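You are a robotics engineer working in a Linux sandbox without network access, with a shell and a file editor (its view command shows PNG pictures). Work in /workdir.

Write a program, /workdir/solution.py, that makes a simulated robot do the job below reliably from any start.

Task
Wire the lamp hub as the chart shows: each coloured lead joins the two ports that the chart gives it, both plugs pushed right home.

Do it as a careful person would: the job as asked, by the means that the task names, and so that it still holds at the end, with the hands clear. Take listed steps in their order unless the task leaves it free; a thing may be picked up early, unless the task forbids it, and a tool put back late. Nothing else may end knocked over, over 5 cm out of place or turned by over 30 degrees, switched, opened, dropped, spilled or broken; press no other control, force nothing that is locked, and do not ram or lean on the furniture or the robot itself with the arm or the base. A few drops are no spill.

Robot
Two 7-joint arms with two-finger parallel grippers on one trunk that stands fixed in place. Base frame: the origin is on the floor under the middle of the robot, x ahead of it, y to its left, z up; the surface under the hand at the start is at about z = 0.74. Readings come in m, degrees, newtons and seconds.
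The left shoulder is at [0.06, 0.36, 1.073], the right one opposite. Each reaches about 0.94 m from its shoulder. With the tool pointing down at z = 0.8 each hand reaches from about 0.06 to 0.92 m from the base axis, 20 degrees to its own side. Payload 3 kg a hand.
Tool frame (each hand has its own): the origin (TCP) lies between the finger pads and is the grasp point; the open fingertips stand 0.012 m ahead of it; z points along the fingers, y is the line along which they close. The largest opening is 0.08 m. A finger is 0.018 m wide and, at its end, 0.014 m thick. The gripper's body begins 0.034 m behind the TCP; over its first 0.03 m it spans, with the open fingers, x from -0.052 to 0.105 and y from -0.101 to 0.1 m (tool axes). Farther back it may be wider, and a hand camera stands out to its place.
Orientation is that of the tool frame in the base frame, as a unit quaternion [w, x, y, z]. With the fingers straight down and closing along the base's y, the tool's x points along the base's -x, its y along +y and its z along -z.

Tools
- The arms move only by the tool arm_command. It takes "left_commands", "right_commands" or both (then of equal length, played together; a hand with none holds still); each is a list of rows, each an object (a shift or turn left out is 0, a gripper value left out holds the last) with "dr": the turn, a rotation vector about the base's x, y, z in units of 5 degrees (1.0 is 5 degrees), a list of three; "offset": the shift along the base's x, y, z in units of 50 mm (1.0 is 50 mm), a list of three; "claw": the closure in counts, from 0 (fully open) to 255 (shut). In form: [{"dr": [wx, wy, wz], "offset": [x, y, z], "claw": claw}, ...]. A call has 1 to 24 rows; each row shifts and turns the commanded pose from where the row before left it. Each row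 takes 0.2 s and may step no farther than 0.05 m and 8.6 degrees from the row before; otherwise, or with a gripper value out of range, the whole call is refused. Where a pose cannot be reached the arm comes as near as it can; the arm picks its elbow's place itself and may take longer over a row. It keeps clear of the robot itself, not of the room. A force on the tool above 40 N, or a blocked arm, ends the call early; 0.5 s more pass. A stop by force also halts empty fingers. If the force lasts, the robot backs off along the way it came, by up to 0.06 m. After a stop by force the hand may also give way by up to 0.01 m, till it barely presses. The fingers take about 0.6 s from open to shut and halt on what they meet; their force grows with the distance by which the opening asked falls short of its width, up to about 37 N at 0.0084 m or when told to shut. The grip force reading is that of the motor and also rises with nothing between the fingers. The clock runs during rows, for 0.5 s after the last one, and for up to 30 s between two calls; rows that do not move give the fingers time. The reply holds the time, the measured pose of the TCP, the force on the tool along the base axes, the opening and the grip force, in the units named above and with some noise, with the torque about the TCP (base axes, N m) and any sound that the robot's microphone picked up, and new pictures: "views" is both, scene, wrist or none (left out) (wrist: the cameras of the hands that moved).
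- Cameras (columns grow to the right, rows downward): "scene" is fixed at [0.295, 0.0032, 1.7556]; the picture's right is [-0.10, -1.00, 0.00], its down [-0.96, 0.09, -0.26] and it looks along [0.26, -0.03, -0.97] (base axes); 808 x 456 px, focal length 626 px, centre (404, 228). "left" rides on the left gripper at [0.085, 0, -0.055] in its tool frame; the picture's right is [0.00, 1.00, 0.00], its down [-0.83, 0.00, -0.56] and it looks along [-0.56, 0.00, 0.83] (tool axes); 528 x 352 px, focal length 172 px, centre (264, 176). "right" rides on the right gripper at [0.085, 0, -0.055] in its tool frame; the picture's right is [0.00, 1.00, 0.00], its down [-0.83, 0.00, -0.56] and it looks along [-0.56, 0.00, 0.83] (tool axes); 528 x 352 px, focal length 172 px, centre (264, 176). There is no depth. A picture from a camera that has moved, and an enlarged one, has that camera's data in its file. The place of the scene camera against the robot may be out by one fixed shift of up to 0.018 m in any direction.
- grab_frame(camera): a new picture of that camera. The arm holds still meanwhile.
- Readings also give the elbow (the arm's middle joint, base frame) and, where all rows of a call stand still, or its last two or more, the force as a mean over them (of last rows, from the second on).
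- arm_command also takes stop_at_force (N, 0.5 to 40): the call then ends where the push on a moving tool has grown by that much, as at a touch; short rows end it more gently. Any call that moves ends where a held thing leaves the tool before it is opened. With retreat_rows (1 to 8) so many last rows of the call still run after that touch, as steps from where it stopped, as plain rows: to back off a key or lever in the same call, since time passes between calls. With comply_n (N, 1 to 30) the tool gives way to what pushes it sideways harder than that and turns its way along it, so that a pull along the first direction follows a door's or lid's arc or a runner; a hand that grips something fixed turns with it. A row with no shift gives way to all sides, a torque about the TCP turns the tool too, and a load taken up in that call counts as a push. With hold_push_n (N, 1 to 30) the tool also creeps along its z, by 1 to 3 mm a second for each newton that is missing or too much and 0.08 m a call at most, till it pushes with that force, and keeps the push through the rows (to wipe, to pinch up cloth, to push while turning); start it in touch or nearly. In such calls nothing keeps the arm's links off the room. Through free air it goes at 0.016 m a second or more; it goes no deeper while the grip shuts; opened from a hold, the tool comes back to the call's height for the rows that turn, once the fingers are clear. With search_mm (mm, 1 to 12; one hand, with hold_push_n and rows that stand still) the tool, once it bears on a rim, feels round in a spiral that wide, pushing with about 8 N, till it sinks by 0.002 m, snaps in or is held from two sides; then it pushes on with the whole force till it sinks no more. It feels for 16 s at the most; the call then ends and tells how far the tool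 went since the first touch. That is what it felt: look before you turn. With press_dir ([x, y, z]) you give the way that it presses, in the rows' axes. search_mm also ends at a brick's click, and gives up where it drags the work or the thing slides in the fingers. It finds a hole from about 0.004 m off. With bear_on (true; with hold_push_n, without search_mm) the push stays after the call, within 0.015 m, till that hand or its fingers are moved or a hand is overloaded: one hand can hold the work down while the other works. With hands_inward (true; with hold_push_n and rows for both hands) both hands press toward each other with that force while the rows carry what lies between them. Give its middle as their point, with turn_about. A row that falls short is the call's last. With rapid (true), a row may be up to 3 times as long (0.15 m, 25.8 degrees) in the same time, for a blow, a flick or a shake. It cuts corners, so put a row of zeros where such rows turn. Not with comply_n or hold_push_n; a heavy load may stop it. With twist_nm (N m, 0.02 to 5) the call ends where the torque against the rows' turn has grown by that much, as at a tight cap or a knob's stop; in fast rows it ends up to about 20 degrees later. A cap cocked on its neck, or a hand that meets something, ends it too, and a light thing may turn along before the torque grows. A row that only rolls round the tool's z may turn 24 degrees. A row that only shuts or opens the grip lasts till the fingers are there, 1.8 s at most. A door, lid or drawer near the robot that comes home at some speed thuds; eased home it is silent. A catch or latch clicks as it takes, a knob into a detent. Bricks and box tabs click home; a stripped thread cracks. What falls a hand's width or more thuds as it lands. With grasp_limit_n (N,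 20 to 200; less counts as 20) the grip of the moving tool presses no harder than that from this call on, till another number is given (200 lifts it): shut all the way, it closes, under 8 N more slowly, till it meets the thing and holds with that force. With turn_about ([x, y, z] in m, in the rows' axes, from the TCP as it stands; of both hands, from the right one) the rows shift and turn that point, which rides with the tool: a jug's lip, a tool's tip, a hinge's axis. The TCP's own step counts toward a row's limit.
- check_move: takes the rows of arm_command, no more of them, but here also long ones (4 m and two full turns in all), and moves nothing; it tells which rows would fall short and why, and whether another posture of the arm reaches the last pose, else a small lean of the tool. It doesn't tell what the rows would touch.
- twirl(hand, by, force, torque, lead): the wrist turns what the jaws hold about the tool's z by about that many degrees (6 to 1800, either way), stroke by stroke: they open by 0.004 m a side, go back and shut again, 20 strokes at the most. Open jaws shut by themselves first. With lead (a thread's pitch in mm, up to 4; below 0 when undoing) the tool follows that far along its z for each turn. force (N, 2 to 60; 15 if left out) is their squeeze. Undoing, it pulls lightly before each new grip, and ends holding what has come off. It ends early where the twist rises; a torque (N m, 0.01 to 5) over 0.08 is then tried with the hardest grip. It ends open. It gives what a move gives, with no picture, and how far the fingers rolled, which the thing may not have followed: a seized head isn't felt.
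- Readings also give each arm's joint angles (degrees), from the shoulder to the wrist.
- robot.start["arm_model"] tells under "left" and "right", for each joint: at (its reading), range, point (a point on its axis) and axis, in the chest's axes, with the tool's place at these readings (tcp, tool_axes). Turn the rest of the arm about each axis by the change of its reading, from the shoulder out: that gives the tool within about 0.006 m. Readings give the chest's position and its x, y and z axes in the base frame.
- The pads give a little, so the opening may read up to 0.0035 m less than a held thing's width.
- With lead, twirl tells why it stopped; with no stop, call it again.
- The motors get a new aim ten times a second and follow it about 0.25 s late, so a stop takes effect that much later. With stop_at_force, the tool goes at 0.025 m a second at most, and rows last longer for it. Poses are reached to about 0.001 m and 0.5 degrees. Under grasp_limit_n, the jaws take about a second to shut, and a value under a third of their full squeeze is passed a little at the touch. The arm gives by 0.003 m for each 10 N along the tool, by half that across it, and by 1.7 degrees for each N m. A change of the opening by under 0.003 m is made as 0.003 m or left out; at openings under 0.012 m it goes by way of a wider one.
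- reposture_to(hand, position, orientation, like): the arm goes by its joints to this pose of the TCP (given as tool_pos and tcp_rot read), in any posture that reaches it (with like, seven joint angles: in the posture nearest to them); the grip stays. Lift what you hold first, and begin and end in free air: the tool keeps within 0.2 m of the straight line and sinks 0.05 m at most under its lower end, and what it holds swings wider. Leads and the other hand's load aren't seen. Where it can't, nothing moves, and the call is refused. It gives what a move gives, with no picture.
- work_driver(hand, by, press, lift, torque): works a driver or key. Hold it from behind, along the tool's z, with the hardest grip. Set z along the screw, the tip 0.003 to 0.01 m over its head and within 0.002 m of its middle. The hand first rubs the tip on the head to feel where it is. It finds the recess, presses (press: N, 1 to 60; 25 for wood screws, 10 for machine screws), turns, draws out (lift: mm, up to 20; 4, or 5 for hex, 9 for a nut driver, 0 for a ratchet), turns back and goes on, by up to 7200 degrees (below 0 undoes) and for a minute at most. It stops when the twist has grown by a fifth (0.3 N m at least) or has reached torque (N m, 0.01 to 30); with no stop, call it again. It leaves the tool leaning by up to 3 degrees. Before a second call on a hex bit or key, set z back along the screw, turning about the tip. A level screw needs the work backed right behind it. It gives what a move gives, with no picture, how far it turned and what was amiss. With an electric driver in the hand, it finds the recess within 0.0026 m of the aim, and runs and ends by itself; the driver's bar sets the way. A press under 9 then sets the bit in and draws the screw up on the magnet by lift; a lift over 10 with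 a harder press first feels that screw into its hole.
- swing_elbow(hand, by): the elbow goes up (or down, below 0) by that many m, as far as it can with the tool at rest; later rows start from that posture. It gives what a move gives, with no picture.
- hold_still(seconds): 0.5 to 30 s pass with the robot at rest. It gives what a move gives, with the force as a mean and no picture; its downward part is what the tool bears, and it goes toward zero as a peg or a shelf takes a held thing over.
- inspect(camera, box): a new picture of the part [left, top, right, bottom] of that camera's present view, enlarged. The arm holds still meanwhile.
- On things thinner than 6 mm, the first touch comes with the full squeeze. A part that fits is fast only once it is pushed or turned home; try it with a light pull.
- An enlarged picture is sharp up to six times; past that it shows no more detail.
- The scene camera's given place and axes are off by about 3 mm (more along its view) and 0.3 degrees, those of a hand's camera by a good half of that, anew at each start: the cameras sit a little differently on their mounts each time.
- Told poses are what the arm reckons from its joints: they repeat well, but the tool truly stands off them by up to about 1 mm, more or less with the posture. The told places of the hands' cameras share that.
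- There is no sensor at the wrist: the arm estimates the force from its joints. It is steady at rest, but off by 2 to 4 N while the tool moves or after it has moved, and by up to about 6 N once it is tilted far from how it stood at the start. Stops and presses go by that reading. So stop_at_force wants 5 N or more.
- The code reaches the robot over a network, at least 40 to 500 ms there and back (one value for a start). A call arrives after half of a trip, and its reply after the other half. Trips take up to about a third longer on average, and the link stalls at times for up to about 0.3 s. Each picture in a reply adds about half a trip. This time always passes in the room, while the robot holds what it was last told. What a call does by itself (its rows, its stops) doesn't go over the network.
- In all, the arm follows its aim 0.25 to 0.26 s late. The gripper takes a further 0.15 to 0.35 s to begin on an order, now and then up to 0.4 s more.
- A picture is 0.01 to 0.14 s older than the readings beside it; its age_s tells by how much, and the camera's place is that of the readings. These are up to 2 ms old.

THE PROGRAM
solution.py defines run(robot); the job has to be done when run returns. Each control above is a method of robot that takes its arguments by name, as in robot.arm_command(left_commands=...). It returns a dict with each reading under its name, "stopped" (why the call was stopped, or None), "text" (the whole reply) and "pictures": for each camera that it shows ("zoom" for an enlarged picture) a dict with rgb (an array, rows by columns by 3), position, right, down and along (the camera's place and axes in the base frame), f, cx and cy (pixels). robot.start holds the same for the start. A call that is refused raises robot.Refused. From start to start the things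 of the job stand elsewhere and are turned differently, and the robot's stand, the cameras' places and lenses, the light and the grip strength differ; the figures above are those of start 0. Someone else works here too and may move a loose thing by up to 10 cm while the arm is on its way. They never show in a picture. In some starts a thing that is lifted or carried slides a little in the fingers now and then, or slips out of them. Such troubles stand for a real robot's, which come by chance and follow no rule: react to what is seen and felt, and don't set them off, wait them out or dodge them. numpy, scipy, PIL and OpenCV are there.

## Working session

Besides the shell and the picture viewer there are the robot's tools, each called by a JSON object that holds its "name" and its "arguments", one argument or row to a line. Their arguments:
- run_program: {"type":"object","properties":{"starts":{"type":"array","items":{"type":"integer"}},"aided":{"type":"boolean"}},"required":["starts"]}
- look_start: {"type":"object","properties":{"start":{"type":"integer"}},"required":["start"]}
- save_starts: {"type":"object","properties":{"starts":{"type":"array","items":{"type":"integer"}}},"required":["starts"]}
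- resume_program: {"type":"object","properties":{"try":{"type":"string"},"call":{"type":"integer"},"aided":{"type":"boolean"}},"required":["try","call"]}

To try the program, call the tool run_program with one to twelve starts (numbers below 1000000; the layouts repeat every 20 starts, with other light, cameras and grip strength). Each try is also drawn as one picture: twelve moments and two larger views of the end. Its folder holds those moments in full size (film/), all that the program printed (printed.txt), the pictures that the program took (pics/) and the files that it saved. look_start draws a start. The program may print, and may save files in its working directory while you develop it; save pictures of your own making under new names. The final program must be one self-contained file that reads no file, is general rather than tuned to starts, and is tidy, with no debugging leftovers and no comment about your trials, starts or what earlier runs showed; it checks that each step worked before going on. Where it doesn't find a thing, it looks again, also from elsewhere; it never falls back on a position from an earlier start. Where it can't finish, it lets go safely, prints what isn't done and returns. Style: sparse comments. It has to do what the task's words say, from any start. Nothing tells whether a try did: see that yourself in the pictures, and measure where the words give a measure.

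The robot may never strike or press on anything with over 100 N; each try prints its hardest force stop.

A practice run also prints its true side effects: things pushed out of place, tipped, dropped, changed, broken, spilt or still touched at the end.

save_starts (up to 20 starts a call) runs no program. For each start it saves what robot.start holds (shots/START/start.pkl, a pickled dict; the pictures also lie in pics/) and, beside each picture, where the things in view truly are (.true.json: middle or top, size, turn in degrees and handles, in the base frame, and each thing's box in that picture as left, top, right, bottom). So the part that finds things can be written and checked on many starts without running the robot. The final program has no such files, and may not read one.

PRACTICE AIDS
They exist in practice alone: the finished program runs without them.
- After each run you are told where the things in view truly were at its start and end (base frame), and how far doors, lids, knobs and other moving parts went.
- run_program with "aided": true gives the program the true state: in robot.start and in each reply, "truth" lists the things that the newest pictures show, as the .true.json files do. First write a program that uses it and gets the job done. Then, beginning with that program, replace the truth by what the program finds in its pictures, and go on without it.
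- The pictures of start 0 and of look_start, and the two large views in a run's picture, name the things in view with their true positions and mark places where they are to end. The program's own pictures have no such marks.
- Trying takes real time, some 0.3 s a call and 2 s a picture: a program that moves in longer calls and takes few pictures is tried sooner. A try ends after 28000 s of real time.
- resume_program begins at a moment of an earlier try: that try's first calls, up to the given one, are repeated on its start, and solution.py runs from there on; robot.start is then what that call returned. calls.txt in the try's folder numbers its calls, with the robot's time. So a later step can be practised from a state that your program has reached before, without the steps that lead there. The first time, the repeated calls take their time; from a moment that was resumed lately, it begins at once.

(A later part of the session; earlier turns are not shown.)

```bash
cd /workdir; cat src/1_vision.py
```

```text
"""Wire the lamp hub: read the chart, find ports and plugs with the hand cameras, push each plug home."""
import itertools
from collections import Counter
from dataclasses import dataclass

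import cv2
import numpy as np
from scipy import ndimage
from scipy.optimize import least_squares
from scipy.signal import find_peaks
from scipy.spatial.transform import Rotation

# Hue in degrees and least saturation of each lead, after balancing on the grey mat.
HUES = {'red': (1, 0.38), 'orange': (19, 0.50), 'yellow': (47, 0.53),
        'green': (131, 0.28), 'blue': (225, 0.35), 'purple': (272, 0.30)}
COLOURS = list(HUES) + ['white']
BARE, HIDDEN = -1, -2

# The plug: pin, barrel and strain relief, then the cord.
PIN, BARREL, RELIEF = 0.014, 0.0276, 0.010
RADIUS = 0.0055
UP = np.array([0.0, 0.0, 1.0])


def unit(v):
    return v / np.maximum(np.linalg.norm(v, axis=-1, keepdims=True), 1e-12)


def wrap(degrees):
    return (degrees + 180.0) % 360.0 - 180.0


def heading(yaw, pitch=0.0):
    yaw, pitch = np.broadcast_arrays(np.radians(yaw), np.radians(pitch))
    return np.stack([np.cos(yaw) * np.cos(pitch), np.sin(yaw) * np.cos(pitch), np.sin(pitch)], -1)


def angles(direction):
    x, y, z = unit(direction)
    return np.degrees(np.arctan2(y, x)), np.degrees(np.arcsin(z))


def grid(*axes):
    return np.stack(np.meshgrid(*axes, indexing='ij'), -1).reshape(-1, len(axes))


def disc(radius):
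    size = 2 * max(1, int(round(radius))) + 1
    return cv2.getStructuringElement(cv2.MORPH_ELLIPSE, (size, size))


class View:
    """A picture with its camera, and the lead colour of each pixel."""

    def __init__(self, picture):
        self.picture = picture  #D
        self.rgb = picture['rgb'].astype(np.float32)
        self.eye = np.array(picture['position'], float)
        self.axes = np.array([picture['right'], picture['down'], picture['along']], float)
        self.focal = float(picture['f'])
        self.centre = np.array([picture['cx'], picture['cy']], float) - 0.5
        self.hidden = np.zeros(self.rgb.shape[:2], np.uint8)
        self.balanced = self.labels = None
        self.shows = lambda points: True

    def depth(self, points):
        return np.maximum((points - self.eye) @ self.axes[2], 1e-3)

    def project(self, points):
        return self.centre + self.focal * ((points - self.eye) @ self.axes[:2].T) / self.depth(points)[..., None]

    def rays(self, pixels):
        return unit((np.asarray(pixels) - self.centre) / self.focal @ self.axes[:2] + self.axes[2])

    def on_level(self, pixels, height):
        rays = self.rays(pixels)
        return self.eye + rays * ((height - self.eye[2]) / np.minimum(rays[..., 2:], -1e-3))

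    def hide(self, corners):
        """Mark what a convex body covers."""
        corners = corners[self.depth(corners) > 0.005]
        if len(corners) > 2:
            outline = cv2.convexHull(np.clip(self.project(corners), -3e4, 3e4).round().astype(np.int32))
            cv2.fillConvexPoly(self.hidden, outline, 1)

    def classify(self, grey, distance):
        """Label the pixels; distance is about how far the leads are from the camera."""
        self.balanced = cv2.GaussianBlur(self.rgb, (0, 0), 0.7) / (255.0 * np.float32(grey))
        hue, saturation, value = cv2.split(cv2.cvtColor(self.balanced, cv2.COLOR_RGB2HSV))
        gaps = np.stack([np.abs(wrap(hue - h)) for h, _ in HUES.values()])
        nearest = gaps.argmin(0)
        floor = np.array([s for _, s in HUES.values()])[nearest]
        vivid = (saturation > floor) & (gaps.min(0) < 22) & (saturation * value > 0.05)
        labels = np.where(vivid, nearest, BARE).astype(np.int8)

        # White is told from the mat by being warmer, and brighter than its surroundings in every channel.
        per_mm = self.focal / distance / 1000
        level = self.balanced.min(2)
        plain = (labels == BARE) & (self.hidden == 0)
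        if plain.any():
            near = ndimage.distance_transform_edt(~plain, return_distances=False, return_indices=True)
            scale = min(1.0, 0.5 / per_mm)
            small = cv2.resize(level[tuple(near)], None, fx=scale, fy=scale, interpolation=cv2.INTER_AREA)
            ground = cv2.medianBlur(np.clip(small * 230, 0, 255).astype(np.uint8), 2 * int(25 * per_mm * scale) + 1)
            ground = cv2.resize(ground.astype(np.float32) / 230, level.shape[::-1])
            soft = cv2.GaussianBlur(self.balanced, (0, 0), 1.0)
            warm = soft[..., 0] > 1.035 * soft[..., 2]
            white = plain & warm & (level > 1.15 * ground + 0.01) & (saturation < 0.3)
            white = cv2.morphologyEx(white.astype(np.uint8), cv2.MORPH_OPEN, np.ones((2, 2), np.uint8), anchor=(0, 0))
            labels[white > 0] = COLOURS.index('white')
        if per_mm > 2:
            for k in np.unique(labels[labels >= 0]):
                filled = cv2.morphologyEx((labels == k).astype(np.uint8), cv2.MORPH_CLOSE, disc(0.7 * per_mm))
                labels[(filled > 0) & (labels == BARE)] = k
        labels[self.hidden > 0] = HIDDEN
        self.labels = labels
        return self

    def lookup(self, image, pixels, outside):
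        at = np.round(pixels).astype(int)
        rows, columns = image.shape
        inside = (at[..., 0] >= 0) & (at[..., 0] < columns) & (at[..., 1] >= 0) & (at[..., 1] < rows)
        return np.where(inside, image[np.clip(at[..., 1], 0, rows - 1), np.clip(at[..., 0], 0, columns - 1)], outside)

    def label_at(self, points):
        return self.lookup(self.labels, self.project(points), HIDDEN)

    def strength(self, colour):
        """An image that steps down where a thing of this colour ends."""
        if colour == 'white':
            return self.balanced.mean(2)
        pure = cv2.cvtColor(np.float32([[[HUES[colour][0], 1, 1]]]), cv2.COLOR_HSV2RGB)[0, 0]
        return self.balanced @ unit(pure - pure.mean())


def mat_grey(view, level):
    """The colour cast of the mat, taken from the plain pixels beside the leads."""
    view.classify(np.ones(3), view.eye[2] - level)
    leads = np.isin(view.labels, [COLOURS.index(c) for c in ('red', 'green', 'orange', 'blue')]).astype(np.uint8)
    leads = cv2.morphologyEx(leads, cv2.MORPH_OPEN, np.ones((2, 2), np.uint8))
    beside = (cv2.dilate(leads, disc(14)) > cv2.dilate(leads, disc(4))) & (view.labels == BARE)
    beside &= view.rgb.mean(2) > 60
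    if beside.sum() < 200:
        return None
    grey = np.median(view.rgb[beside] / view.rgb[beside].mean(1, keepdims=True), 0)
    return grey / grey[1]


# A plug's pose is x, y, z of its barrel's middle, then the yaw and pitch of its pin.

def silhouette(poses, eye):
    """Points on the plug's outline as seen from eye, and the outward direction at each."""
    middle, axis = poses[..., None, :3], heading(poses[..., 3], poses[..., 4])[..., None, :]
    sight = unit(middle - eye)
    side = unit(np.cross(axis, sight))
    ahead = np.cross(sight, side)
    slant = np.sum(axis * sight, -1, keepdims=True)
    lift = np.cross(side, axis)
    lift = lift * np.where(np.sum(lift * ahead, -1, keepdims=True) < 0, -1.0, 1.0)

    half = BARREL / 2
    model = [(s, RADIUS, phi) for s in np.linspace(0.002 - half, half - 0.002, 6) for phi in (0, 180)]
    model += [(half - 0.0003, RADIUS - 0.0004, phi) for phi in (25, 42, 58, 74, 106, 122, 138, 155)]
    model += [(0.0003 - half, RADIUS - 0.00065, phi) for phi in (-18, -30, -150, -162)]
    model += [(-half - s, 0.004 - 0.00125 * s / RELIEF, phi) for s in (0.005, 0.007, 0.009) for phi in (0, 180)]
    s, r, phi = np.array(model).T[:, :, None]
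    cos, sin = np.cos(np.radians(phi)), np.sin(np.radians(phi))
    points = middle + s * axis + r * (cos * side + sin * lift)
    return points, unit(cos * side * np.maximum(np.abs(slant), 0.15) + sin * ahead)


def agreement(views, colour, poses, margin):
    """From 0 to 1: how well a plug at each pose explains the pictures."""
    own = COLOURS.index(colour)
    total, count = 0.0, 0.0
    for view in views:
        points, out = silhouette(poses, view.eye)
        inner, outer = view.label_at(points - margin * out), view.label_at(points + margin * out)
        seen = (inner != HIDDEN) & (outer != HIDDEN) & view.shows(points)
        total = total + (seen * ((inner == own) + 0.4 * ((inner >= 0) & (inner != own)) - (outer == own))).sum(-1)
        count = count + np.maximum(seen.sum(-1), 0.4 * seen.shape[-1])
    return total / count


def tail_sign(view, colour, poses):
    """From -1 to 1: whether the cord runs on behind each pose rather than ahead of it."""
    axis = heading(poses[:, 3])[:, None, None]
    steps = np.array([0.019, 0.022, 0.025, 0.028, 0.031])[:, None, None]
    across = np.linspace(-0.003, 0.003, 5)[:, None] * np.cross(UP, axis)
    behind, ahead = [(view.label_at(poses[:, None, None, :3] + sign * steps * axis + across)
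                      == COLOURS.index(colour)).any(2).mean(1) for sign in (-1, 1)]
    return behind - ahead


def spot_plugs(view, colour, level):
    """Rough poses of this colour's plugs, taken to lie at that level, as (score, pose), best first."""
    mask = (view.labels == COLOURS.index(colour)).astype(np.uint8)
    per_mm = view.focal / max(view.eye[2] - level, 0.05) / 1000
    thick = cv2.distanceTransform(cv2.morphologyEx(mask, cv2.MORPH_CLOSE, disc(0.8 * per_mm)), cv2.DIST_L2, 5)
    pixels = np.argwhere(thick > 1.2)[:, ::-1]
    if not len(pixels):
        return []
    points = view.on_level(pixels, level)
    scale = view.depth(points) / view.focal
    radius = thick[pixels[:, 1], pixels[:, 0]] * scale
    widest = cv2.dilate(thick, disc(6 * per_mm))[pixels[:, 1], pixels[:, 0]] * scale
    points = points[(radius > 0.003) & (widest < 0.0135) & (scale < 0.003)]
    points = np.unique(np.round(points[:, :2] / 0.002), axis=0)[:1500] * 0.002
    if not len(points):
        return []
    poses = np.array([[x, y, level, yaw, 0.0] for x, y in points for yaw in range(-180, 180, 12)])
    scores = 0.8 * agreement([view], colour, poses, 0.0025) + 0.2 * tail_sign(view, colour, poses)
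    found = []
    while scores.max() > 0.45 and len(found) < 4:
        best = poses[scores.argmax()]
        near = best + grid(*[np.linspace(-0.002, 0.002, 5)] * 2, [0.0], np.linspace(-8, 8, 5), [0.0])
        fine = agreement([view], colour, near, 0.0025) + agreement([view], colour, near, 0.0015)
        fine = 0.4 * fine + 0.2 * tail_sign(view, colour, near)
        found.append((fine.max(), near[fine > fine.max() - 0.015].mean(0)))
        offset = poses[:, :3] - best[:3]
        axis = heading(best[3])
        scores[(np.abs(offset @ axis) < 0.02) & (np.abs(offset @ np.cross(UP, axis)) < 0.008)] = 0
    return sorted(found, key=lambda item: -item[0])


def fit_plug(views, colour, expected, spread, offset=0.0):
    """Draw the outline onto the edges in the pictures, from offset beside the expected pose.

    Spread weighs how near it stays. Returns the pose and the share of the outline that found its edge."""
    own, pose = COLOURS.index(colour), expected + offset
    images = [view.strength(colour) for view in views]
    units, share = np.array([0.001, 0.001, 0.001, 2.0, 2.0]), 0.0
    for reach in (0.003, 0.002, 0.0012, 0.0008):
        marks, usable = [], 0
        for view, image in zip(views, images):
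            points, out = silhouette(pose, view.eye)
            scale = view.depth(pose[:3]) / view.focal
            at = view.project(points)
            normal = unit(view.project(points + 1e-4 * out) - at)
            steps = np.arange(-reach / scale - 1.5, reach / scale + 1.6, 0.5)
            line = at[:, None] + steps[:, None] * normal[:, None]
            profile = ndimage.map_coordinates(image, [line[..., 1], line[..., 0]], order=1, mode='nearest')
            fall = -ndimage.gaussian_filter1d(profile, 1.5, axis=1, order=1, mode='nearest')
            best = fall.argmax(1)
            labels = view.lookup(view.labels, line, HIDDEN)
            clear = (labels != HIDDEN).all(1) & view.shows(points)
            usable += clear.sum()
            peak = fall.max(1)
            good = clear & (labels == own).any(1) & (best > 0) & (best < len(steps) - 1)
            if good.sum() > 3:
                good &= peak > 0.25 * np.median(peak[good])
                marks.append((view, good, normal[good], line[np.arange(len(best)), best][good], scale))

        def misses(trial):
            return np.concatenate([np.sum((view.project(silhouette(trial, view.eye)[0][good]) - edge) * normal, 1) * scale
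                                   for view, good, normal, edge, scale in marks])

        def misfit(step):
            trial = pose + step * units
            miss = misses(trial) / (reach / 4)
            return np.r_[reach / 0.0008 * np.sign(miss) * np.sqrt(np.log1p(miss ** 2)), (trial - expected) / spread]

        if not marks:
            return pose, 0.0
        pose = pose + least_squares(misfit, np.zeros(5), max_nfev=25).x * units
        share = (np.abs(misses(pose)) < 0.0005).sum() / max(usable, 12)
    return pose, share


def triangulate_plug(views, colour, near, level):
    """The full pose of the plug that the views show nearest to that point, or None."""
    guesses = []
    for view in views:
        for _, seed in spot_plugs(view, colour, level):
            sight = seed[:3] - view.eye
            poses = np.array([np.r_[seed[:3] + sight * rise / sight[2] + slide * heading(seed[3]), seed[3] + turn, pitch]
                              for rise in np.arange(-0.004, 0.04, 0.002) for slide in (-0.003, 0.0, 0.003)
                              for turn in (0.0, 180.0) for pitch in range(-50, 51, 10)])
            scores = agreement(views, colour, poses, 0.002) + agreement(views, colour, poses, 0.001)
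            best = poses[scores.argmax()]
            guesses.append((scores.max() - 20 * max(np.linalg.norm(best[:2] - near[:2]) - 0.012, 0), best))
    for _, guess in sorted(guesses, key=lambda item: -item[0])[:2]:
        pose, share = fit_plug(views, colour, guess, [0.01, 0.01, 0.01, 30, 30])
        if share > 0.45 and agreement(views, colour, pose, 0.0012) > 0.5:
            pose[3] = wrap(pose[3])
            return pose
    return None


def carve(views, centre, floor, span=0.08):
    """The leads near centre, as the points that two of three views agree on, with a colour each."""
    side, heights = np.arange(-span, span, 0.0015), np.arange(-0.002, 0.048, 0.002)
    space = (grid(side, side, heights) + [centre[0], centre[1], floor]).reshape(-1, len(heights), 3)
    labels = np.sort([view.label_at(space) for view in views], 0)
    votes = (labels == labels[1]).sum(0) * (labels != BARE).all(0)
    points, colours = [], []
    for colour in range(len(COLOURS)):
        own = votes * (labels[1] == colour)
        best = (own == own.max(1, keepdims=True)) & (own >= 2)
        columns = np.flatnonzero(best.any(1))
        middle = (best[columns].cumsum(1) >= best[columns].sum(1, keepdims=True) / 2).argmax(1)
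        points.append(space[columns, middle])
        colours += [colour] * len(columns)
    return np.concatenate(points), np.array(colours)


def follow_cord(plug, points):
    """Places along the cord behind a plug, each with the direction toward the plug."""
    ahead = heading(plug[3], plug[4])
    place, path = plug[:3] - (BARREL / 2 + RELIEF) * ahead, []
    for _ in range(14):
        guess = place - 0.006 * ahead
        near = points[np.linalg.norm((points - guess) * [1, 1, 0.3], axis=1) < 0.0045]
        if len(near) >= 6:
            guess = guess + (near.mean(0) - guess) * [1, 1, 0.5]
            ahead = unit(ahead + unit(place - guess))
            path.append((guess, ahead))
        place = guess
    return path


def dark_spots(view):
    """Middles and widths, in pixels, of the small lone dark spots in a picture."""
    grey = cv2.GaussianBlur(view.rgb.mean(2), (0, 0), 0.8)
    dark = 1 - (grey + 1) / (cv2.morphologyEx(grey, cv2.MORPH_CLOSE, disc(view.focal / 40)) + 1)
    count, parts, stats, _ = cv2.connectedComponentsWithStats((dark > 0.2).astype(np.uint8))
    spots = []
    for k in range(1, count):
        left, top, width, height, area = stats[k]
        if not (5 < area and max(width, height) < view.focal / 18 and area > 0.5 * width * height):
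            continue
        box = np.s_[max(top - 3, 0):top + height + 3, max(left - 3, 0):left + width + 3]
        peak = dark[box].max()
        if peak < 0.3 or view.hidden[box].any() or dark[box].shape != (height + 6, width + 6):
            continue
        weight = np.maximum(dark[box] - 0.4 * peak, 0) * (parts[box] == k)
        if weight.any():
            row, column = ndimage.center_of_mass(weight)
            spots.append((left - 3 + column, top - 3 + row, (weight > 0).any(0).sum()))
    return np.array(spots).reshape(-1, 3)


def nearest_point(eyes, rays):
    across = np.eye(3) - rays[:, :, None] * rays[:, None, :]
    return np.linalg.solve(across.sum(0), np.einsum('nij,nj->i', across, eyes))


def find_holes(views, floor):
    """The port holes that several views agree on: dark spots of a pin's size in one level row."""
    spots = [dark_spots(view) for view in views]
    points = []
    for (a, view_a), (b, view_b) in itertools.combinations(enumerate(views), 2):
        for spot_a, spot_b in itertools.product(spots[a], spots[b]):
            rays = np.array([view_a.rays(spot_a[:2]), view_b.rays(spot_b[:2])])
            if rays[0] @ rays[1] > 0.985:
                continue
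            point = nearest_point(np.array([view_a.eye, view_b.eye]), rays)
            if not floor + 0.018 < point[2] < floor + 0.08:
                continue
            seen = []
            for view, found in zip(views, spots):
                if len(found):
                    scale = view.depth(point) / view.focal
                    miss = np.linalg.norm(found[:, :2] - view.project(point), axis=1) * scale
                    k = miss.argmin()
                    if miss[k] < 0.0011 and 0.0025 < found[k, 2] * scale < 0.0075:
                        seen.append((view.eye, view.rays(found[k, :2])))
            if len(seen) >= 2:
                points.append(np.r_[nearest_point(*map(np.array, zip(*seen))), len(seen)])
    kept = []
    for point in sorted(points, key=lambda p: -p[3]):
        if all(np.linalg.norm(point[:3] - other[:3]) > 0.004 for other in kept):
            kept.append(point)
    kept, row = np.array(kept).reshape(-1, 4), np.zeros((0, 4))
    for p, q in itertools.combinations(kept, 2):
        if np.linalg.norm(p[:2] - q[:2]) > 0.06 and abs(p[2] - q[2]) < 0.002:
            on_line = kept[np.linalg.norm(np.cross(kept[:, :3] - p[:3], unit(q[:3] - p[:3])), axis=1) < 0.002]
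            if (on_line[:, 3] - 1).sum() > (row[:, 3] - 1).sum():
                row = on_line
    return row[np.argsort(-row[:, 1]), :3]


def read_chart(view, places):
    """The colour that each port takes, or None; places tells how far left each port is.

    The chart draws the ports to scale in one row, so a line along that row crosses each coloured
    wire twice. The two ports left over take the white lead."""
    hue, saturation, value = cv2.split(cv2.cvtColor(view.balanced, cv2.COLOR_RGB2HSV))
    nearest = np.stack([np.abs(wrap(hue - h)) for h, _ in HUES.values()]).argmin(0)
    rows, columns = hue.shape
    across = np.arange(columns)
    choices = np.array(list(itertools.combinations(range(len(places)), 2 * len(HUES))))
    votes = Counter()
    for row, slope in itertools.product(range(rows), np.linspace(-0.06, 0.06, 7)):
        line = np.clip(np.round(row + slope * (across - columns / 2)).astype(int), 0, rows - 1), across
        peaks = find_peaks(ndimage.gaussian_filter1d(saturation[line], 1.0), height=0.25, prominence=0.17)[0]
        peaks = peaks[value[line][peaks] > 0.12]
        peaks = peaks[np.argsort(-view.rays(np.c_[peaks, line[0][peaks]])[:, 1])]
        colours = nearest[line][peaks]
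        if sorted(colours) != sorted(2 * list(range(len(HUES)))):
            continue
        misses = []
        for u in places[choices]:
            terms = np.c_[np.ones(len(u)), peaks, -peaks * u]
            misses.append(np.abs(terms @ np.linalg.lstsq(terms, u, rcond=None)[0] - u).max())
        if min(misses) < 0.008:
            takes = np.full(len(places), COLOURS.index('white'))
            takes[choices[np.argmin(misses)]] = colours
            votes[tuple(takes)] += 1
    if not votes or votes.most_common(1)[0][1] < max(3, 0.8 * sum(votes.values())):
        return None
    return [COLOURS[k] for k in votes.most_common(1)[0][0]]


def merged(holes, more):
    """Both lists of holes as one, from left to right."""
    fresh = np.linalg.norm(more[:, None] - holes, axis=-1).min(1, initial=1.0) > 0.012
    holes = np.r_[holes, more[fresh]]
    return holes[np.argsort(-holes[:, 1])]
```

```bash
cd /workdir; cat src/2_arms.py src/3_plan.py
```

```text
# The hand. BODY holds the lowest corners of its housing, in the tool frame.
TIP, FINGER_WIDTH, FINGER_THICKNESS, FINGER_FLARE, WIDEST = 0.012, 0.018, 0.014, 0.012, 0.08
BODY = np.array([[x, y, -0.034] for x in (-0.021, 0.021) for y in (-0.095, 0.095)]
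                + [[0.0, y, -0.034] for y in (-0.102, 0.102)] + [[-0.052, y, -0.043] for y in (-0.012, 0.012)])


class Setback(Exception):
    """A step did not work out."""


def hand_turn(yaw=0.0, pitch=0.0):
    """Fingers down with the camera behind them; pitch swings the fingers forward."""
    return Rotation.from_euler('yz', [180.0 - pitch, yaw], degrees=True)


class Arm:
    """One arm, with the pose that it was last told and what has been learnt about its camera."""

    def __init__(self, robot, side):
        self.robot, self.side, self.sign = robot, side, 1 if side == 'left' else -1
        self.shoulder = np.array([0.06, 0.36 * self.sign, 0.0])
        self.reply, self.sounds = robot.start, ''
        self.aim, self.turn = self.position, self.rotation
        self.bearing = False
        self.camera = View(robot.start['pictures'][side])
        self.mount = self.to_tool(self.camera.eye), self.rotation.inv().apply(self.camera.axes)
        self.grey = np.ones(3)
        self.ports = None
        self.floor = None
        self.seen_floor = None
        self.seen_middle = None

    @property
    def position(self):
        return np.array(self.reply[self.side + '_tool_pos'], float)

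    @property
    def rotation(self):
        return Rotation.from_quat(np.roll(self.reply[self.side + '_tcp_rot'], -1))

    @property
    def force(self):
        return np.array(self.reply[self.side + '_contact_force'], float)

    @property
    def width(self):
        return float(self.reply[self.side + '_width'])

    def rest(self):
        """Take the pose where the hand is for the pose it was told."""
        self.aim, self.turn = self.position, self.rotation

    def to_tool(self, points):
        return (points - self.position) @ self.rotation.as_matrix()

    def to_base(self, points):
        return self.position + points @ self.rotation.as_matrix().T

    def strain(self, points):
        """Zero where the downward hand works with ease, rising toward the ends of its reach."""
        radius = np.linalg.norm((points - self.shoulder)[..., :2], axis=-1)
        cost = np.maximum(0.42 - radius, 0) / 0.04 + np.maximum(radius - 0.76, 0) / 0.015
        return np.where((radius > 0.28) & (radius < 0.81), cost, np.inf)

    def yaw_range(self, point):
        bearing = angles(point * [1, 1, 0] - self.shoulder)[0]
        return (bearing - 140, bearing + 105) if self.sign > 0 else (bearing - 105, bearing + 140)

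    def within_reach(self, point):
        out = (point - self.shoulder) * [1, 1, 0]
        return point - unit(out) * max(np.linalg.norm(out) - 0.79, 0.0)

    def send(self, rows, **options):
        for first in range(0, len(rows), 24):
            self.reply = self.robot.arm_command(**{self.side + '_commands': rows[first:first + 24]}, **options)
            self.sounds += ' '.join(line for line in self.reply['text'].splitlines() if 'heard' in line)
            log_move(self, options)  #D
            if self.reply['stopped']:
                self.rest()
                return False
        return True

    def go(self, *stops, turn=None, step=0.04, opening=None, **options):
        """Move through the stops, turning on the way to the last. False if the call was cut short."""
        rows, start, turn = [], self.aim, self.turn if turn is None else turn
        for k, stop in enumerate(stops):
            spin = (turn * self.turn.inv()).as_rotvec(degrees=True) * (k == len(stops) - 1)
            count = int(max(np.linalg.norm(stop - start) / step, np.linalg.norm(spin) / 7.0)) + 1
            rows += [{'offset': ((stop - start) / count / 0.05).tolist(), 'dr': (spin / count / 5).tolist()}] * count
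            start = stop
        if opening is not None:
            rows[0] = {**rows[0], 'claw': round(255 * (1 - opening / WIDEST))}
        self.aim, self.turn = start, turn
        return self.send(rows, **options)

    def reach(self, *stops, turn=None, **options):
        """Like go, but see that the hand gets there."""
        turn = self.turn if turn is None else turn
        for path in (stops, stops[-1:]):
            if not self.go(*path, turn=turn, **options):
                raise Setback(f'the {self.side} hand was stopped: {self.reply["stopped"]}')
            if np.linalg.norm(self.position - self.aim) < 0.004 and (self.rotation * turn.inv()).magnitude() < 0.05:
                return
            self.rest()
        raise Setback(f'the {self.side} hand fell short')

    def grip(self, opening):
        self.send([{'claw': round(255 * (1 - opening / WIDEST))}])

    def look(self, points):
        """A picture enlarged on these points."""
        self.camera.eye, self.camera.axes = self.to_base(self.mount[0]), self.rotation.apply(self.mount[1])
        pixels, size = self.camera.project(points), np.array(self.camera.hidden.shape[::-1])
        low, high = np.clip(pixels.min(0), 0, size - 40), np.clip(pixels.max(0), 40, size)
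        box = [int(v) for v in np.r_[low, np.maximum(high, low + 40)]]
        return View(self.robot.inspect(camera=self.side, box=box)['pictures']['zoom'])

    def hide_fingers(self, view):
        for sign in (-1, 1):
            across = sign * (self.width / 2 + np.array([-0.001, FINGER_THICKNESS + 0.002]))
            view.hide(self.to_base(np.r_[grid([-0.01, 0.01], across, [TIP + 0.001, -0.01]),
                                         grid([-0.015, 0.015], [across[0], sign * 0.07], [-0.034])]))


class Hub:
    """The row of ports. A place on the board is u to the left of its middle and d in front of it."""

    def __init__(self, ports):
        self.origin = ports.mean(0) * [1, 1, 0]
        self.left = unit((ports[0] - ports[-1]) * [1, 1, 0])
        self.into = np.cross(self.left, UP)
        self.yaw = angles(self.into)[0]
        self.ports, self.places = ports, self.u(ports)

    def u(self, points):
        return (points - self.origin) @ self.left

    def d(self, points):
        return (self.origin - points) @ self.into

    def point(self, u, d, z):
        return self.points([u], [d], [z])[0]

    def points(self, us, ds, zs):
        return self.origin + grid(us, ds, zs) @ np.array([self.left, -self.into, UP])


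@dataclass
class Grasp:
    """A way to take a lead's end: by its 'cord', by its 'barrel', or 'firm', which is fit for pushing it in."""
    position: np.ndarray
    yaw: float
    pitch: float
    opening: float
    kind: str


@dataclass
class Load:
    """A plug in the hand: its barrel's middle and its direction, in the tool frame."""
    colour: str
    middle: np.ndarray
    axis: np.ndarray
    kind: str

    def pose(self, arm):
        return np.r_[arm.to_base(self.middle), angles(arm.rotation.apply(self.axis))]

    def hand_pose(self, middle, yaw):
        """Where the hand has to be for the plug to lie level there."""
        twist, tilt = angles(hand_turn().apply(self.axis))
        turn = hand_turn(yaw - twist, -tilt if self.kind == 'firm' else 0.0)
        return middle - turn.apply(self.middle), turn


BOX_HEIGHT = 0.067
LONGEST_SPAN = 0.33


def excess(value, scale):
    return (np.maximum(value, 0) / scale) ** 2


def wiring_order(hub, takes, plugs):
    """The leads in the order in which those already wired cover the rest least."""
    ports = {colour: hub.places[[c == colour for c in takes]] for colour in plugs}
    cover = dict.fromkeys(itertools.permutations(plugs, 2), 0.0)
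    for over, under in cover:
        for pose, goal in zip(plugs[under], ports[under]):
            u = hub.u(pose[:3])
            inside = np.clip(1 + min(ports[over][0] - u, u - ports[over][1]) / 0.03, 0, 1)
            cover[over, under] += inside * (0.3 + abs(goal - u))
    return min(itertools.permutations(plugs), key=lambda order: sum(map(cover.get, itertools.combinations(order, 2))))


class Room:
    """What it costs to lay a plug down at each place on the board: most near other leads."""

    def __init__(self, hub, views, floor, ignored=None):
        us, ds = np.arange(hub.places[-1] - 0.1, hub.places[0] + 0.1, 0.002), np.arange(0.07, 0.29, 0.002)
        points = hub.points(us, ds, [floor + 0.003]).reshape(len(us), len(ds), 3)
        labels = np.array([view.label_at(points) for view in views])
        taken = ((labels >= 0) & (labels != ignored)).any(0) | (labels == HIDDEN).all(0)
        clearance = ndimage.distance_transform_edt(~taken) * 0.002
        cost = excess(0.034 - clearance, 0.009) + excess(ds - 0.13, 0.08)
        inner = np.s_[20:-20, 24:-24]
        self.points, self.cost = points[inner], cost[inner]

    def best(self, extra_cost):
        return self.points[np.unravel_index((self.cost + extra_cost(self.points)).argmin(), self.cost.shape)]

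    def spots(self):
        """The best place in each strip from the hub to the front, and its cost."""
        strips = [np.s_[first:first + 15] for first in range(0, len(self.cost), 15)]
        best = [np.unravel_index(self.cost[strip].argmin(), self.cost[strip].shape) for strip in strips]
        return (np.array([self.points[strip][at] for strip, at in zip(strips, best)]),
                np.array([self.cost[strip][at] for strip, at in zip(strips, best)]))


def holding_costs(hub, helper, port):
    """For the box top over each port: how ill it serves the helper to hold the hub while that port is plugged."""
    apart = (hub.places - hub.places[port]) * helper.sign
    return np.where(apart > 0.245, apart / 0.3 + helper.strain(hub.ports - 0.04 * hub.into), np.inf)


def rank_moves(hub, arms, ends, ports, room):
    """Every next move for one lead as (cost, end, arm, target), cheapest first.

    Its loose ends come first, one for each of its open ports. A target is a port's number or a free
    spot, where the other arm can take over or the cord is given slack. Moving one end turns and
    shoves the other, the more so the farther apart they are."""
    spots, spot_costs = room.spots()
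    nodes = [np.r_[[end], spots, hub.ports[ports] - BARREL / 2 * hub.into] for end in ends]
    lying = np.arange(len(nodes[0])) <= len(spots)
    arrival = [np.r_[np.inf, 1 + spot_costs, [min(holding_costs(hub, helper, port).min() - 0.8, 6) for port in ports]]
               for helper in arms[::-1]]
    costs = []
    for end, (own, other) in enumerate([nodes, nodes[::-1]]):
        strain = np.array([arm.strain(own) for arm in arms])
        way = np.linalg.norm(own[:, None] - own, axis=-1)
        possible = lying[:, None] & ~(lying & (way < 0.04)) & (end < len(ports))
        step = np.where(possible, 1 + way + strain[:, :, None] + (strain + arrival)[:, None], np.inf)
        span = np.linalg.norm((own[:, None] - other)[..., :2], axis=-1)
        shove = excess(span - 0.2, 0.08) + excess(0.1 - span, 0.025) + 0.8 * (hub.d(other) > 0.09)
        pull = lying * (len(ports) > 1) * shove + excess(span + 0.012 * lying[:, None] - LONGEST_SPAN, 0.008)
        side = hub.u(own)[:, None] > hub.u(other)
        costs.append(step[..., None] + pull + 0.3 * (side[:, None] != side))

    rest = np.full((len(lying),) * 2, np.inf)
    rest[([-1, -2], [-2, -1]) if len(ports) > 1 else (-1, 0)] = 0
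    for _ in range(10):
        rest = np.minimum(rest, np.minimum((costs[0] + rest).min((0, 2)), (costs[1] + rest.T).min((0, 2)).T))
    moves = [(costs[end][k, 0, j, 0] + (rest.T if end else rest)[j, 0], end, arm, target)
             for end in (0, 1) for k, arm in enumerate(arms) for j, target in enumerate([*spots, *ports], 1)]
    return sorted((move for move in moves if np.isfinite(move[0])), key=lambda move: move[0])


def clears_boxes(hub, position, turn, floor):
    corners = position + turn.apply(BODY)
    low = corners[:, 2] < floor + BOX_HEIGHT + 0.003
    return hub.d(position) > 0.03 and (hub.d(corners[low]) > 0.004).all()


def crowding(hub, points, tip, yaw, pitch, opening):
    """How badly the fingers run into these points on their way down to tip.

    They come down shut and open just above their goal, so a cord that hangs higher is pushed
    aside, as far as it can bend that near to its port."""
    offsets = points - tip
    rise = offsets[:, 2]
    along, across = offsets @ heading(yaw), np.abs(offsets @ heading(yaw + 90))
    along = np.maximum(along, -along - np.maximum(rise, 0) * np.tan(np.radians(pitch)))
    spread = opening / 2 + FINGER_FLARE * np.clip(rise / 0.036, 0, 1)
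    spread -= (rise > 0.017) * np.clip(1.3 * (hub.d(points) - BARREL - RELIEF), 0, spread)
    inside = np.minimum(FINGER_WIDTH / 2 - along, FINGER_THICKNESS + spread - across)
    return 5 * (np.clip(inside[rise > -0.004] / 0.003 + 0.9, 0, 1) ** 2).sum()


def choose_grasp(hub, arm, plug, points, own, failed):
    """The grasp that keeps the fingers clearest of the other leads, seen as points; own marks this lead's."""
    axis, cord = heading(plug[3], plug[4]), follow_cord(plug, points[own])
    spine = np.array([plug[:3] + s * axis for s in np.arange(-BARREL / 2 - RELIEF - 0.006, BARREL / 2, 0.002)]
                     + [place for place, _ in cord])
    tip = plug[:3] + (BARREL + PIN) / 2 * axis
    mine = own & (np.linalg.norm((points[:, None] - spine)[..., :2], axis=-1).min(1) < RADIUS + 0.003)
    points = points[~mine & (np.linalg.norm(points - tip, axis=1) > PIN / 2)]

    holds = [(plug[:3] + s * axis, plug[3], RADIUS, cost)
             for s, cost in ((-0.002, 0), (0.001, 1), (-0.005, 0.5), (-0.008, 3), (-0.011, 9))]
    holds += [(place, angles(ahead)[0], 0.002, 28 + k) for k, (place, ahead) in enumerate(cord[:-1]) if k > 0]
    gaps = [0.005] if arm.seen_middle is None else [0.005, 0.0025]
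    best, lowest = None, np.inf
    raised = points[points[:, 2] > arm.seen_floor + 0.007]
    for (centre, yaw, radius, cost), twist, flip, (lean, above_cords) in itertools.product(
            holds, (0, 8, -8, 15, -15, 22, -22, 35, -35), (0, 180), ((0, False), (15, False), (0, True))):
        if above_cords and radius < RADIUS:
            continue
        rise, least = centre[2] - arm.seen_floor, 0.0038 if above_cords else 0.0014 if radius == RADIUS else 0.001
        fit = not flip and abs(twist) < 25 and abs(plug[4]) < 20 and rise - least > 0.003
        kind = 'cord' if radius < RADIUS else 'firm' if fit else 'barrel'
        yaw, pitch = wrap(yaw + twist + flip), lean + (kind == 'firm') * np.clip(plug[4], 0, 15)
        turn = hand_turn(yaw, pitch)
        fingers = turn.apply(UP)
        height = max(rise - 0.007, least + FINGER_WIDTH / 2 * np.sin(np.radians(pitch)))
        tip = centre + fingers * (height - rise) / fingers[2]
        position = tip - TIP * fingers + (arm.floor - arm.seen_floor) * UP
        cost += 6 * (twist / 22) ** 2 + lean / 5 + 18 * (kind == 'barrel') + 3 * (bool(flip) + above_cords)
        cost += sum(30 for other in failed if np.linalg.norm(other - position) < 0.012)
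        low, high = arm.yaw_range(position)
        if cost > lowest or not low < yaw < high or not clears_boxes(hub, position, turn, arm.floor):
            continue
        half = (radius + FINGER_WIDTH / 2 * np.sin(np.radians(abs(twist)))) / np.cos(np.radians(twist))
        lowest_edge = tip - FINGER_WIDTH / 2 * np.sin(np.radians(pitch)) * UP
        for left, right in itertools.product(gaps, repeat=2):
            shift, opening = (left - right) / 2 * heading(yaw + 90), 2 * half + left + right
            total = cost + (0.01 - left - right) / 0.002
            total += crowding(hub, raised if above_cords else points, lowest_edge + shift, yaw, pitch, opening)
            if total < lowest:
                best, lowest = Grasp(position + shift, yaw, pitch, opening, kind), total
    log('grasp', best, 'cost %.1f' % lowest, 'cord', len(cord), 'd %.3f' % hub.d(plug[:3]))  #D
    if best is None:
        raise Setback('there is no room to take a plug')
    return best
```

```bash
cd /workdir; sed -n 1,270p src/4_job.py
```

```text
class Job:
    def __init__(self, robot):
        self.robot = robot
        self.arms = [Arm(robot, side) for side in ('left', 'right')]
        self.floor = 0.75
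        self.hub, self.takes = None, None
        self.filled, self.snapped, self.home = set(), set(), set()
        self.room = None
        self.setbacks = Counter()
        self.failed_grasps, self.false_plugs = [], []

    def travel(self, arm, position, turn=hand_turn(), opening=None):
        """Move the empty hand through free air, rising first if it is low."""
        clear = self.floor + 0.095
        if arm.aim[2] < clear - 0.005:
            arm.go(np.r_[arm.aim[:2], clear])
        arm.reach(position, turn=turn, opening=opening)

    def park(self, arm):
        spot = np.array([0.42, 0.55 * arm.sign, self.floor + 0.25])
        if np.linalg.norm(arm.aim - spot) > 0.01:
            self.travel(arm, spot)

    def other(self, arm):
        return self.arms[arm is self.arms[0]]

    def take_turn(self, arm):
        self.park(self.other(arm))

    def view(self, arm, points, plugs_hidden=False):
        """A labelled picture of the board around these points."""
        hub, view = self.hub, arm.look(points)
        arm.hide_fingers(view)
        view.hide(hub.points(hub.places[[0, -1]] + [0.04, -0.04], [0.009, -0.06], self.floor + np.array([0, BOX_HEIGHT])))
        for port in self.filled if plugs_hidden else ():
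            view.hide(hub.ports[port] + grid([-BARREL - RELIEF, 0], [-0.009, 0.009], [-0.008, 0.008]))
        return view.classify(arm.grey, view.depth(points.mean(0)))

    # Getting to know the board

    def find_board(self):
        """Guess the row of ports from the row of plugs that lies before it."""
        for x in (0.45, 0.56, 0.38):
            plugs = []
            for arm in self.arms:
                self.travel(arm, np.array([x, 0.2 * arm.sign, self.floor + 0.27]), opening=0.0)
            for arm in self.arms:
                view = arm.look(arm.position * [1, 1, 0] + grid([-0.1, 0.28], [-0.3, 0.3], [self.floor]))
                grey = mat_grey(view, self.floor)
                if grey is None:
                    break
                arm.grey = grey
                view.classify(grey, 0.36)
                plugs += [pose for colour in HUES for score, pose in spot_plugs(view, colour, self.floor + RADIUS)
                          if score > 0.85 and abs(wrap(pose[3])) < 25]
            else:
                plugs = np.array(plugs).reshape(-1, 5)
                log('board plugs', len(plugs))  #D
                if len(plugs) >= 8:
                    x = np.median(plugs[:, 0])
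                    y = plugs[np.abs(plugs[:, 0] - x) < 0.03, 1]
                    return Hub(np.array([[x + 0.06, y.max(), 0.0], [x + 0.06, y.min(), 0.0]]))
        raise Setback('the leads were not found')

    def scan_ports(self, arm, rough, shift):
        self.take_turn(arm)
        views = []
        for k, u in enumerate(arm.sign * (np.linspace(0.3, -0.02, 5) + shift)):
            d, z = (0.06, 0.15) if k % 2 else (0.0, 0.13)
            self.travel(arm, arm.within_reach(rough.point(u, d, self.floor + z)))
            views.append(arm.look(rough.points([u - 0.14, u + 0.14], [-0.02, 0.07], [self.floor + 0.03])))
            arm.hide_fingers(views[-1])
        return find_holes(views, self.floor)

    def find_ports(self):
        """Each arm keeps the ports as its own camera sees them, so that the camera's error cancels."""
        rough = self.find_board()
        seen = [np.zeros((0, 3)) for _ in self.arms]
        for shift in (0.0, 0.04, -0.04):
            seen = [merged(holes, self.scan_ports(arm, rough, shift)) for arm, holes in zip(self.arms, seen)]
            ports = merged(*seen)
            gaps = [np.linalg.norm(ports[:, None] - holes, axis=-1) for holes in seen]
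            known = [gap.min(1, initial=1.0) < 0.012 for gap in gaps]
            log('holes', [len(h) for h in seen], len(ports))  #D
            if len(ports) == 2 * len(COLOURS) and (known[0] & known[1]).any():
                break
        else:
            raise Setback('the ports were not all found')
        left, right = [holes[gap.argmin(1)] for holes, gap in zip(seen, gaps)]
        apart = (left - right)[known[0] & known[1]].mean(0)
        self.arms[0].ports = np.where(known[0][:, None], left, right + apart)
        self.arms[1].ports = np.where(known[1][:, None], right, left - apart)
        self.hub = Hub((self.arms[0].ports + self.arms[1].ports) / 2)
        log('hub', self.hub.origin, self.hub.yaw, 'apart', apart, self.hub.places)  #D

    def find_wiring(self):
        hub = self.hub
        for (d, height, pitch), arm in itertools.product(((0.05, 0.25, 42), (0.09, 0.3, 35), (0.04, 0.2, 50)),
                                                         self.arms[::-1]):
            self.take_turn(arm)
            self.travel(arm, hub.point(0.0, d, self.floor + height), hand_turn(hub.yaw, pitch))
            view = arm.look(arm.to_base(grid([0.085, -0.07], [-0.115, 0.115], [0.1])))
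            self.takes = read_chart(view.classify(arm.grey, 0.3), hub.places)
            log('chart', self.takes)  #D
            if self.takes:
                return
        raise Setback('the chart could not be read')

    def feel_floor(self, arm):
        """Touch a bare place on the board with shut fingers."""
        self.take_turn(arm)
        spots, costs = self.room.spots()
        for spot in spots[np.argsort(costs + arm.strain(spots) + 3 * np.abs(self.hub.u(spots) - 0.12 * arm.sign))[:3]]:
            self.travel(arm, np.r_[spot[:2], self.floor + 0.095], opening=0.0)
            arm.go(np.r_[spot[:2], self.floor + TIP + 0.02])
            touched = not arm.go(np.r_[spot[:2], self.floor + TIP - 0.015], step=0.002, stop_at_force=6)
            level = arm.position[2] - TIP
            log('floor', arm.side, spot, touched, level)  #D
            arm.go(arm.aim + 0.03 * UP)
            if touched and level < self.floor + 0.015:
                arm.floor, arm.seen_floor = level, level + 0.004
                return
        raise Setback('the board was not felt')

    def overview(self, attempt=0):
        """Both halves of the board from above, from other places at each attempt."""
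        u, d, height = ((0.2, 0.18, 0.25), (0.17, 0.08, 0.22), (0.27, 0.14, 0.2))[attempt % 3]
        for arm in sorted(self.arms, key=lambda arm: arm.sign * self.hub.u(arm.aim)):
            self.travel(arm, self.hub.point(u * arm.sign, d, self.floor + height))
        return [self.view(arm, self.hub.points([u * arm.sign - 0.27, u * arm.sign + 0.27], [0.0, 0.32], [self.floor]), True)
                for arm in self.arms]

    def open_ports(self, colour):
        return [port for port, wanted in enumerate(self.takes) if wanted == colour and port not in self.filled]

    def loose_plugs(self, views, colour):
        """The likeliest poses of this lead's unplugged ends, from left to right."""
        found = []
        for view in views:
            for score, pose in spot_plugs(view, colour, self.floor + RADIUS):
                beside = abs(self.hub.u(pose[:3])) > self.hub.places[0] + 0.11 or self.hub.d(pose[:3]) < 0.03
                doubt = sum(c == colour and np.linalg.norm(p - pose[:3]) < 0.012 for c, p in self.false_plugs)
                if 0.012 < self.hub.d(pose[:3]) < 0.36:
                    found.append((score - 0.15 * beside - 0.15 * doubt - 0.1 * view.depth(pose[:3]), pose))
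        plugs = []
        for score, pose in sorted(found, key=lambda item: -item[0]):
            if score > 0.5 and all(np.linalg.norm(pose[:2] - other[:2]) > 0.016 for other in plugs):
                plugs.append(pose)
        log('loose', colour, [(round(s, 2), round(self.hub.u(p[:3]) * 1e3), round(self.hub.d(p[:3]) * 1e3), round(p[3])) for s, p in sorted(found, key=lambda item: -item[0])[:5]])  #D
        return sorted(plugs[:len(self.open_ports(colour))], key=lambda pose: -pose[1])

    # Handling a plug

    def study(self, arm, colour, rough):
        """Look at a plug from three sides. Returns its pose and the leads around it."""
        hub, views = self.hub, []
        centre = rough[:3] - 0.028 * heading(rough[3])
        for aside, ahead in ((0.05, 0.015), (-0.05, 0.015), (0.0, 0.07)):
            station = hub.point(hub.u(centre) + aside, max(hub.d(centre) - ahead, -0.04), self.floor + 0.1)
            self.travel(arm, arm.within_reach(station), opening=0.0)
            views.append(self.view(arm, centre + grid([-0.07, 0.07], [-0.07, 0.07], [0.0])))
        plug = triangulate_plug(views, colour, rough, self.floor + RADIUS)
        log('study', colour, 'rough', rough, 'fit', plug)  #D
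        if plug is None or hub.d(plug[:3]) < 0.03 and plug[2] > self.floor + 0.025:
            self.false_plugs.append((colour, rough[:3]))
            raise Setback(f'no loose {colour} plug was seen from close by')
        arm.seen_floor = np.clip(plug[2] - RADIUS, arm.floor - 0.004, arm.seen_floor)
        plug[4] *= abs(plug[4]) > 3
        return plug, carve(views, centre, self.floor)

    def pick(self, arm, colour, rough):
        plug, (points, labels) = self.study(arm, colour, rough)
        grasp = choose_grasp(self.hub, arm, plug, points, labels == COLOURS.index(colour), self.failed_grasps)
        self.failed_grasps.append(grasp.position)
        turn = hand_turn(grasp.yaw, grasp.pitch)
        self.travel(arm, np.r_[grasp.position[:2], self.floor + 0.095], turn)
        arm.reach(grasp.position + 0.05 * UP, stop_at_force=10)

        now = plug
        if grasp.kind != 'cord':
            view = self.view(arm, plug[:3] + grid([-0.045, 0.045], [-0.045, 0.045], [0.0]))
            now, share = fit_plug([view], colour, plug, [0.004, 0.004, 0.0001, 5, 0.1])
            log('last look', (now - plug) * [1e3, 1e3, 1e3, 1, 1], 'share %.2f' % share)  #D
            if share < 0.35 or abs(now[3] - plug[3]) > 6:
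                raise Setback(f'the {colour} plug has moved')
        position = grasp.position + (now - plug)[:3] - turn.apply([0.0, arm.seen_middle or 0.0, 0.0])
        aim = position + (arm.aim - arm.position) * [1, 1, 0]

        arm.reach(aim + 0.03 * UP, aim + 0.014 * UP, stop_at_force=9)
        arm.grip(grasp.opening)
        kind = grasp.kind
        if not arm.go(aim, step=0.0025, stop_at_force=10):
            short = arm.position[2] - position[2]
            hold = now[2] - arm.seen_floor - (arm.position[2] - TIP - arm.floor)
            if short > 0.001 and (kind == 'cord' or hold < 0.0007):
                raise Setback(f'the fingers met something beside the {colour} plug')
            kind = 'barrel' if short > 0.001 and hold < 0.003 else kind
            arm.go(arm.aim + 0.0004 * UP)
        load = Load(colour, arm.to_tool(now[:3]), arm.rotation.inv().apply(heading(now[3], now[4])), kind)
        arm.grip(0.0)
        log('gripped', arm.width, load, 'z %.4f' % (arm.position[2] - position[2]))  #D
        if not 0.001 < arm.width < 0.0125:
            self.let_go(arm)
            raise Setback(f'the fingers did not shut on the {colour} plug alone')
        self.failed_grasps.pop()
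        if kind == 'firm' and arm.width > 0.0085:
            load.middle[1], load.axis = arm.seen_middle or 0.0, unit(load.axis * [1, 0, 1])
        elif kind == 'firm':
            load.kind = 'barrel'
        return load

    def carry(self, arm, load, position, turn):
        """Lift the plug backward, out from under any cord, and bring it over that position."""
        hub, high = self.hub, self.floor + 0.1
        held = arm.width
        back = arm.aim - 0.03 * unit(arm.rotation.apply(load.axis) * [1, 1, 0])
        above = hub.point(hub.u(back), max(hub.d(back), 0.09), high)
        beyond = hub.point(hub.u(position), max(hub.d(position), 0.09), high)
        for stops, spin in (([arm.aim + 0.008 * UP, above], arm.turn), ([beyond], turn), ([position], turn)):
            arrived = arm.go(*stops, turn=spin, stop_at_force=12)
            if arm.width < 0.5 * held:
                raise Setback(f'the {load.colour} plug slipped out of the fingers')
            if not arrived:
                raise Setback(f'the {load.colour} lead is caught')

    def lay_down(self, arm, load, spot, yaw):
        """Lay the plug on the board tail first, so that its cord lies straight."""
        hand_yaw = angles(load.hand_pose(spot, yaw)[1].apply([-1, 0, 0]))[0]
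        yaw += np.clip(hand_yaw, *arm.yaw_range(spot)) - hand_yaw
        position, turn = load.hand_pose(spot, yaw)
        position[2] = arm.floor + TIP + 0.003
        self.carry(arm, load, position + 0.02 * heading(yaw) + 0.04 * UP, turn)
        arm.go(position + 0.008 * UP, position, step=0.003, stop_at_force=7)
        self.let_go(arm)

    def drag_clear(self, arm, load):
        """Draw the plug by its cord, low over the board, to a freer place close by."""
        hub, plug = self.hub, arm.to_base(load.middle)
        back = unit((arm.position - plug) * [1, 1, 0])

        def extra_cost(points):
            way = (points - plug) * [1, 1, 0]
            cramped = hub.d(arm.position + way) < min(hub.d(arm.position), 0.11)
            return (((np.linalg.norm(way, axis=-1) - 0.06) / 0.025) ** 2 + 4 * (1 - unit(way) @ back)
                    + 100 * cramped + np.minimum(arm.strain(arm.position + way), 50))
        way = (self.room.best(extra_cost) - plug) * [1, 1, 0]
        log('drag', way * 1e3)  #D
        low = np.r_[arm.aim[:2], max(arm.aim[2], arm.floor + TIP + 0.008)]
        arm.go(low, low + way, step=0.01, stop_at_force=10)
        self.let_go(arm)

    def let_go(self, arm):
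        arm.grip(max(0.02, arm.width + 0.008))
        arm.go(arm.aim + 0.02 * UP, np.r_[arm.aim[:2], max(self.floor + 0.095, arm.aim[2] + 0.02)], step=0.02)

    def check_load(self, arm, load):
        """See whether the plug has slid in the fingers, and if so, how it sits now."""
        if arm.width < 0.005:
            raise Setback(f'the {load.colour} plug slipped out of the fingers')
        expected = load.pose(arm)
        view = arm.look(expected[:3] + grid([-0.035, 0.035], [-0.02, 0.02], [0.0])).classify(arm.grey, 0.1)

        def beside_pads(points):
            x, y, _ = np.moveaxis(arm.to_tool(points), -1, 0)
            return (x > FINGER_WIDTH / 2 + 0.0005) | (np.abs(y - load.middle[1]) < 0.0035)
        view.shows, view.labels[:] = beside_pads, COLOURS.index(load.colour)
        fits = [fit_plug([view], load.colour, expected, [0.003, 0.002, 0.001, 1, 8], np.r_[slide * self.hub.into, 0, tilt])
                for slide in (0, 0.003, -0.003, 0.007, -0.007) for tilt in (0, -10, 10)]
```

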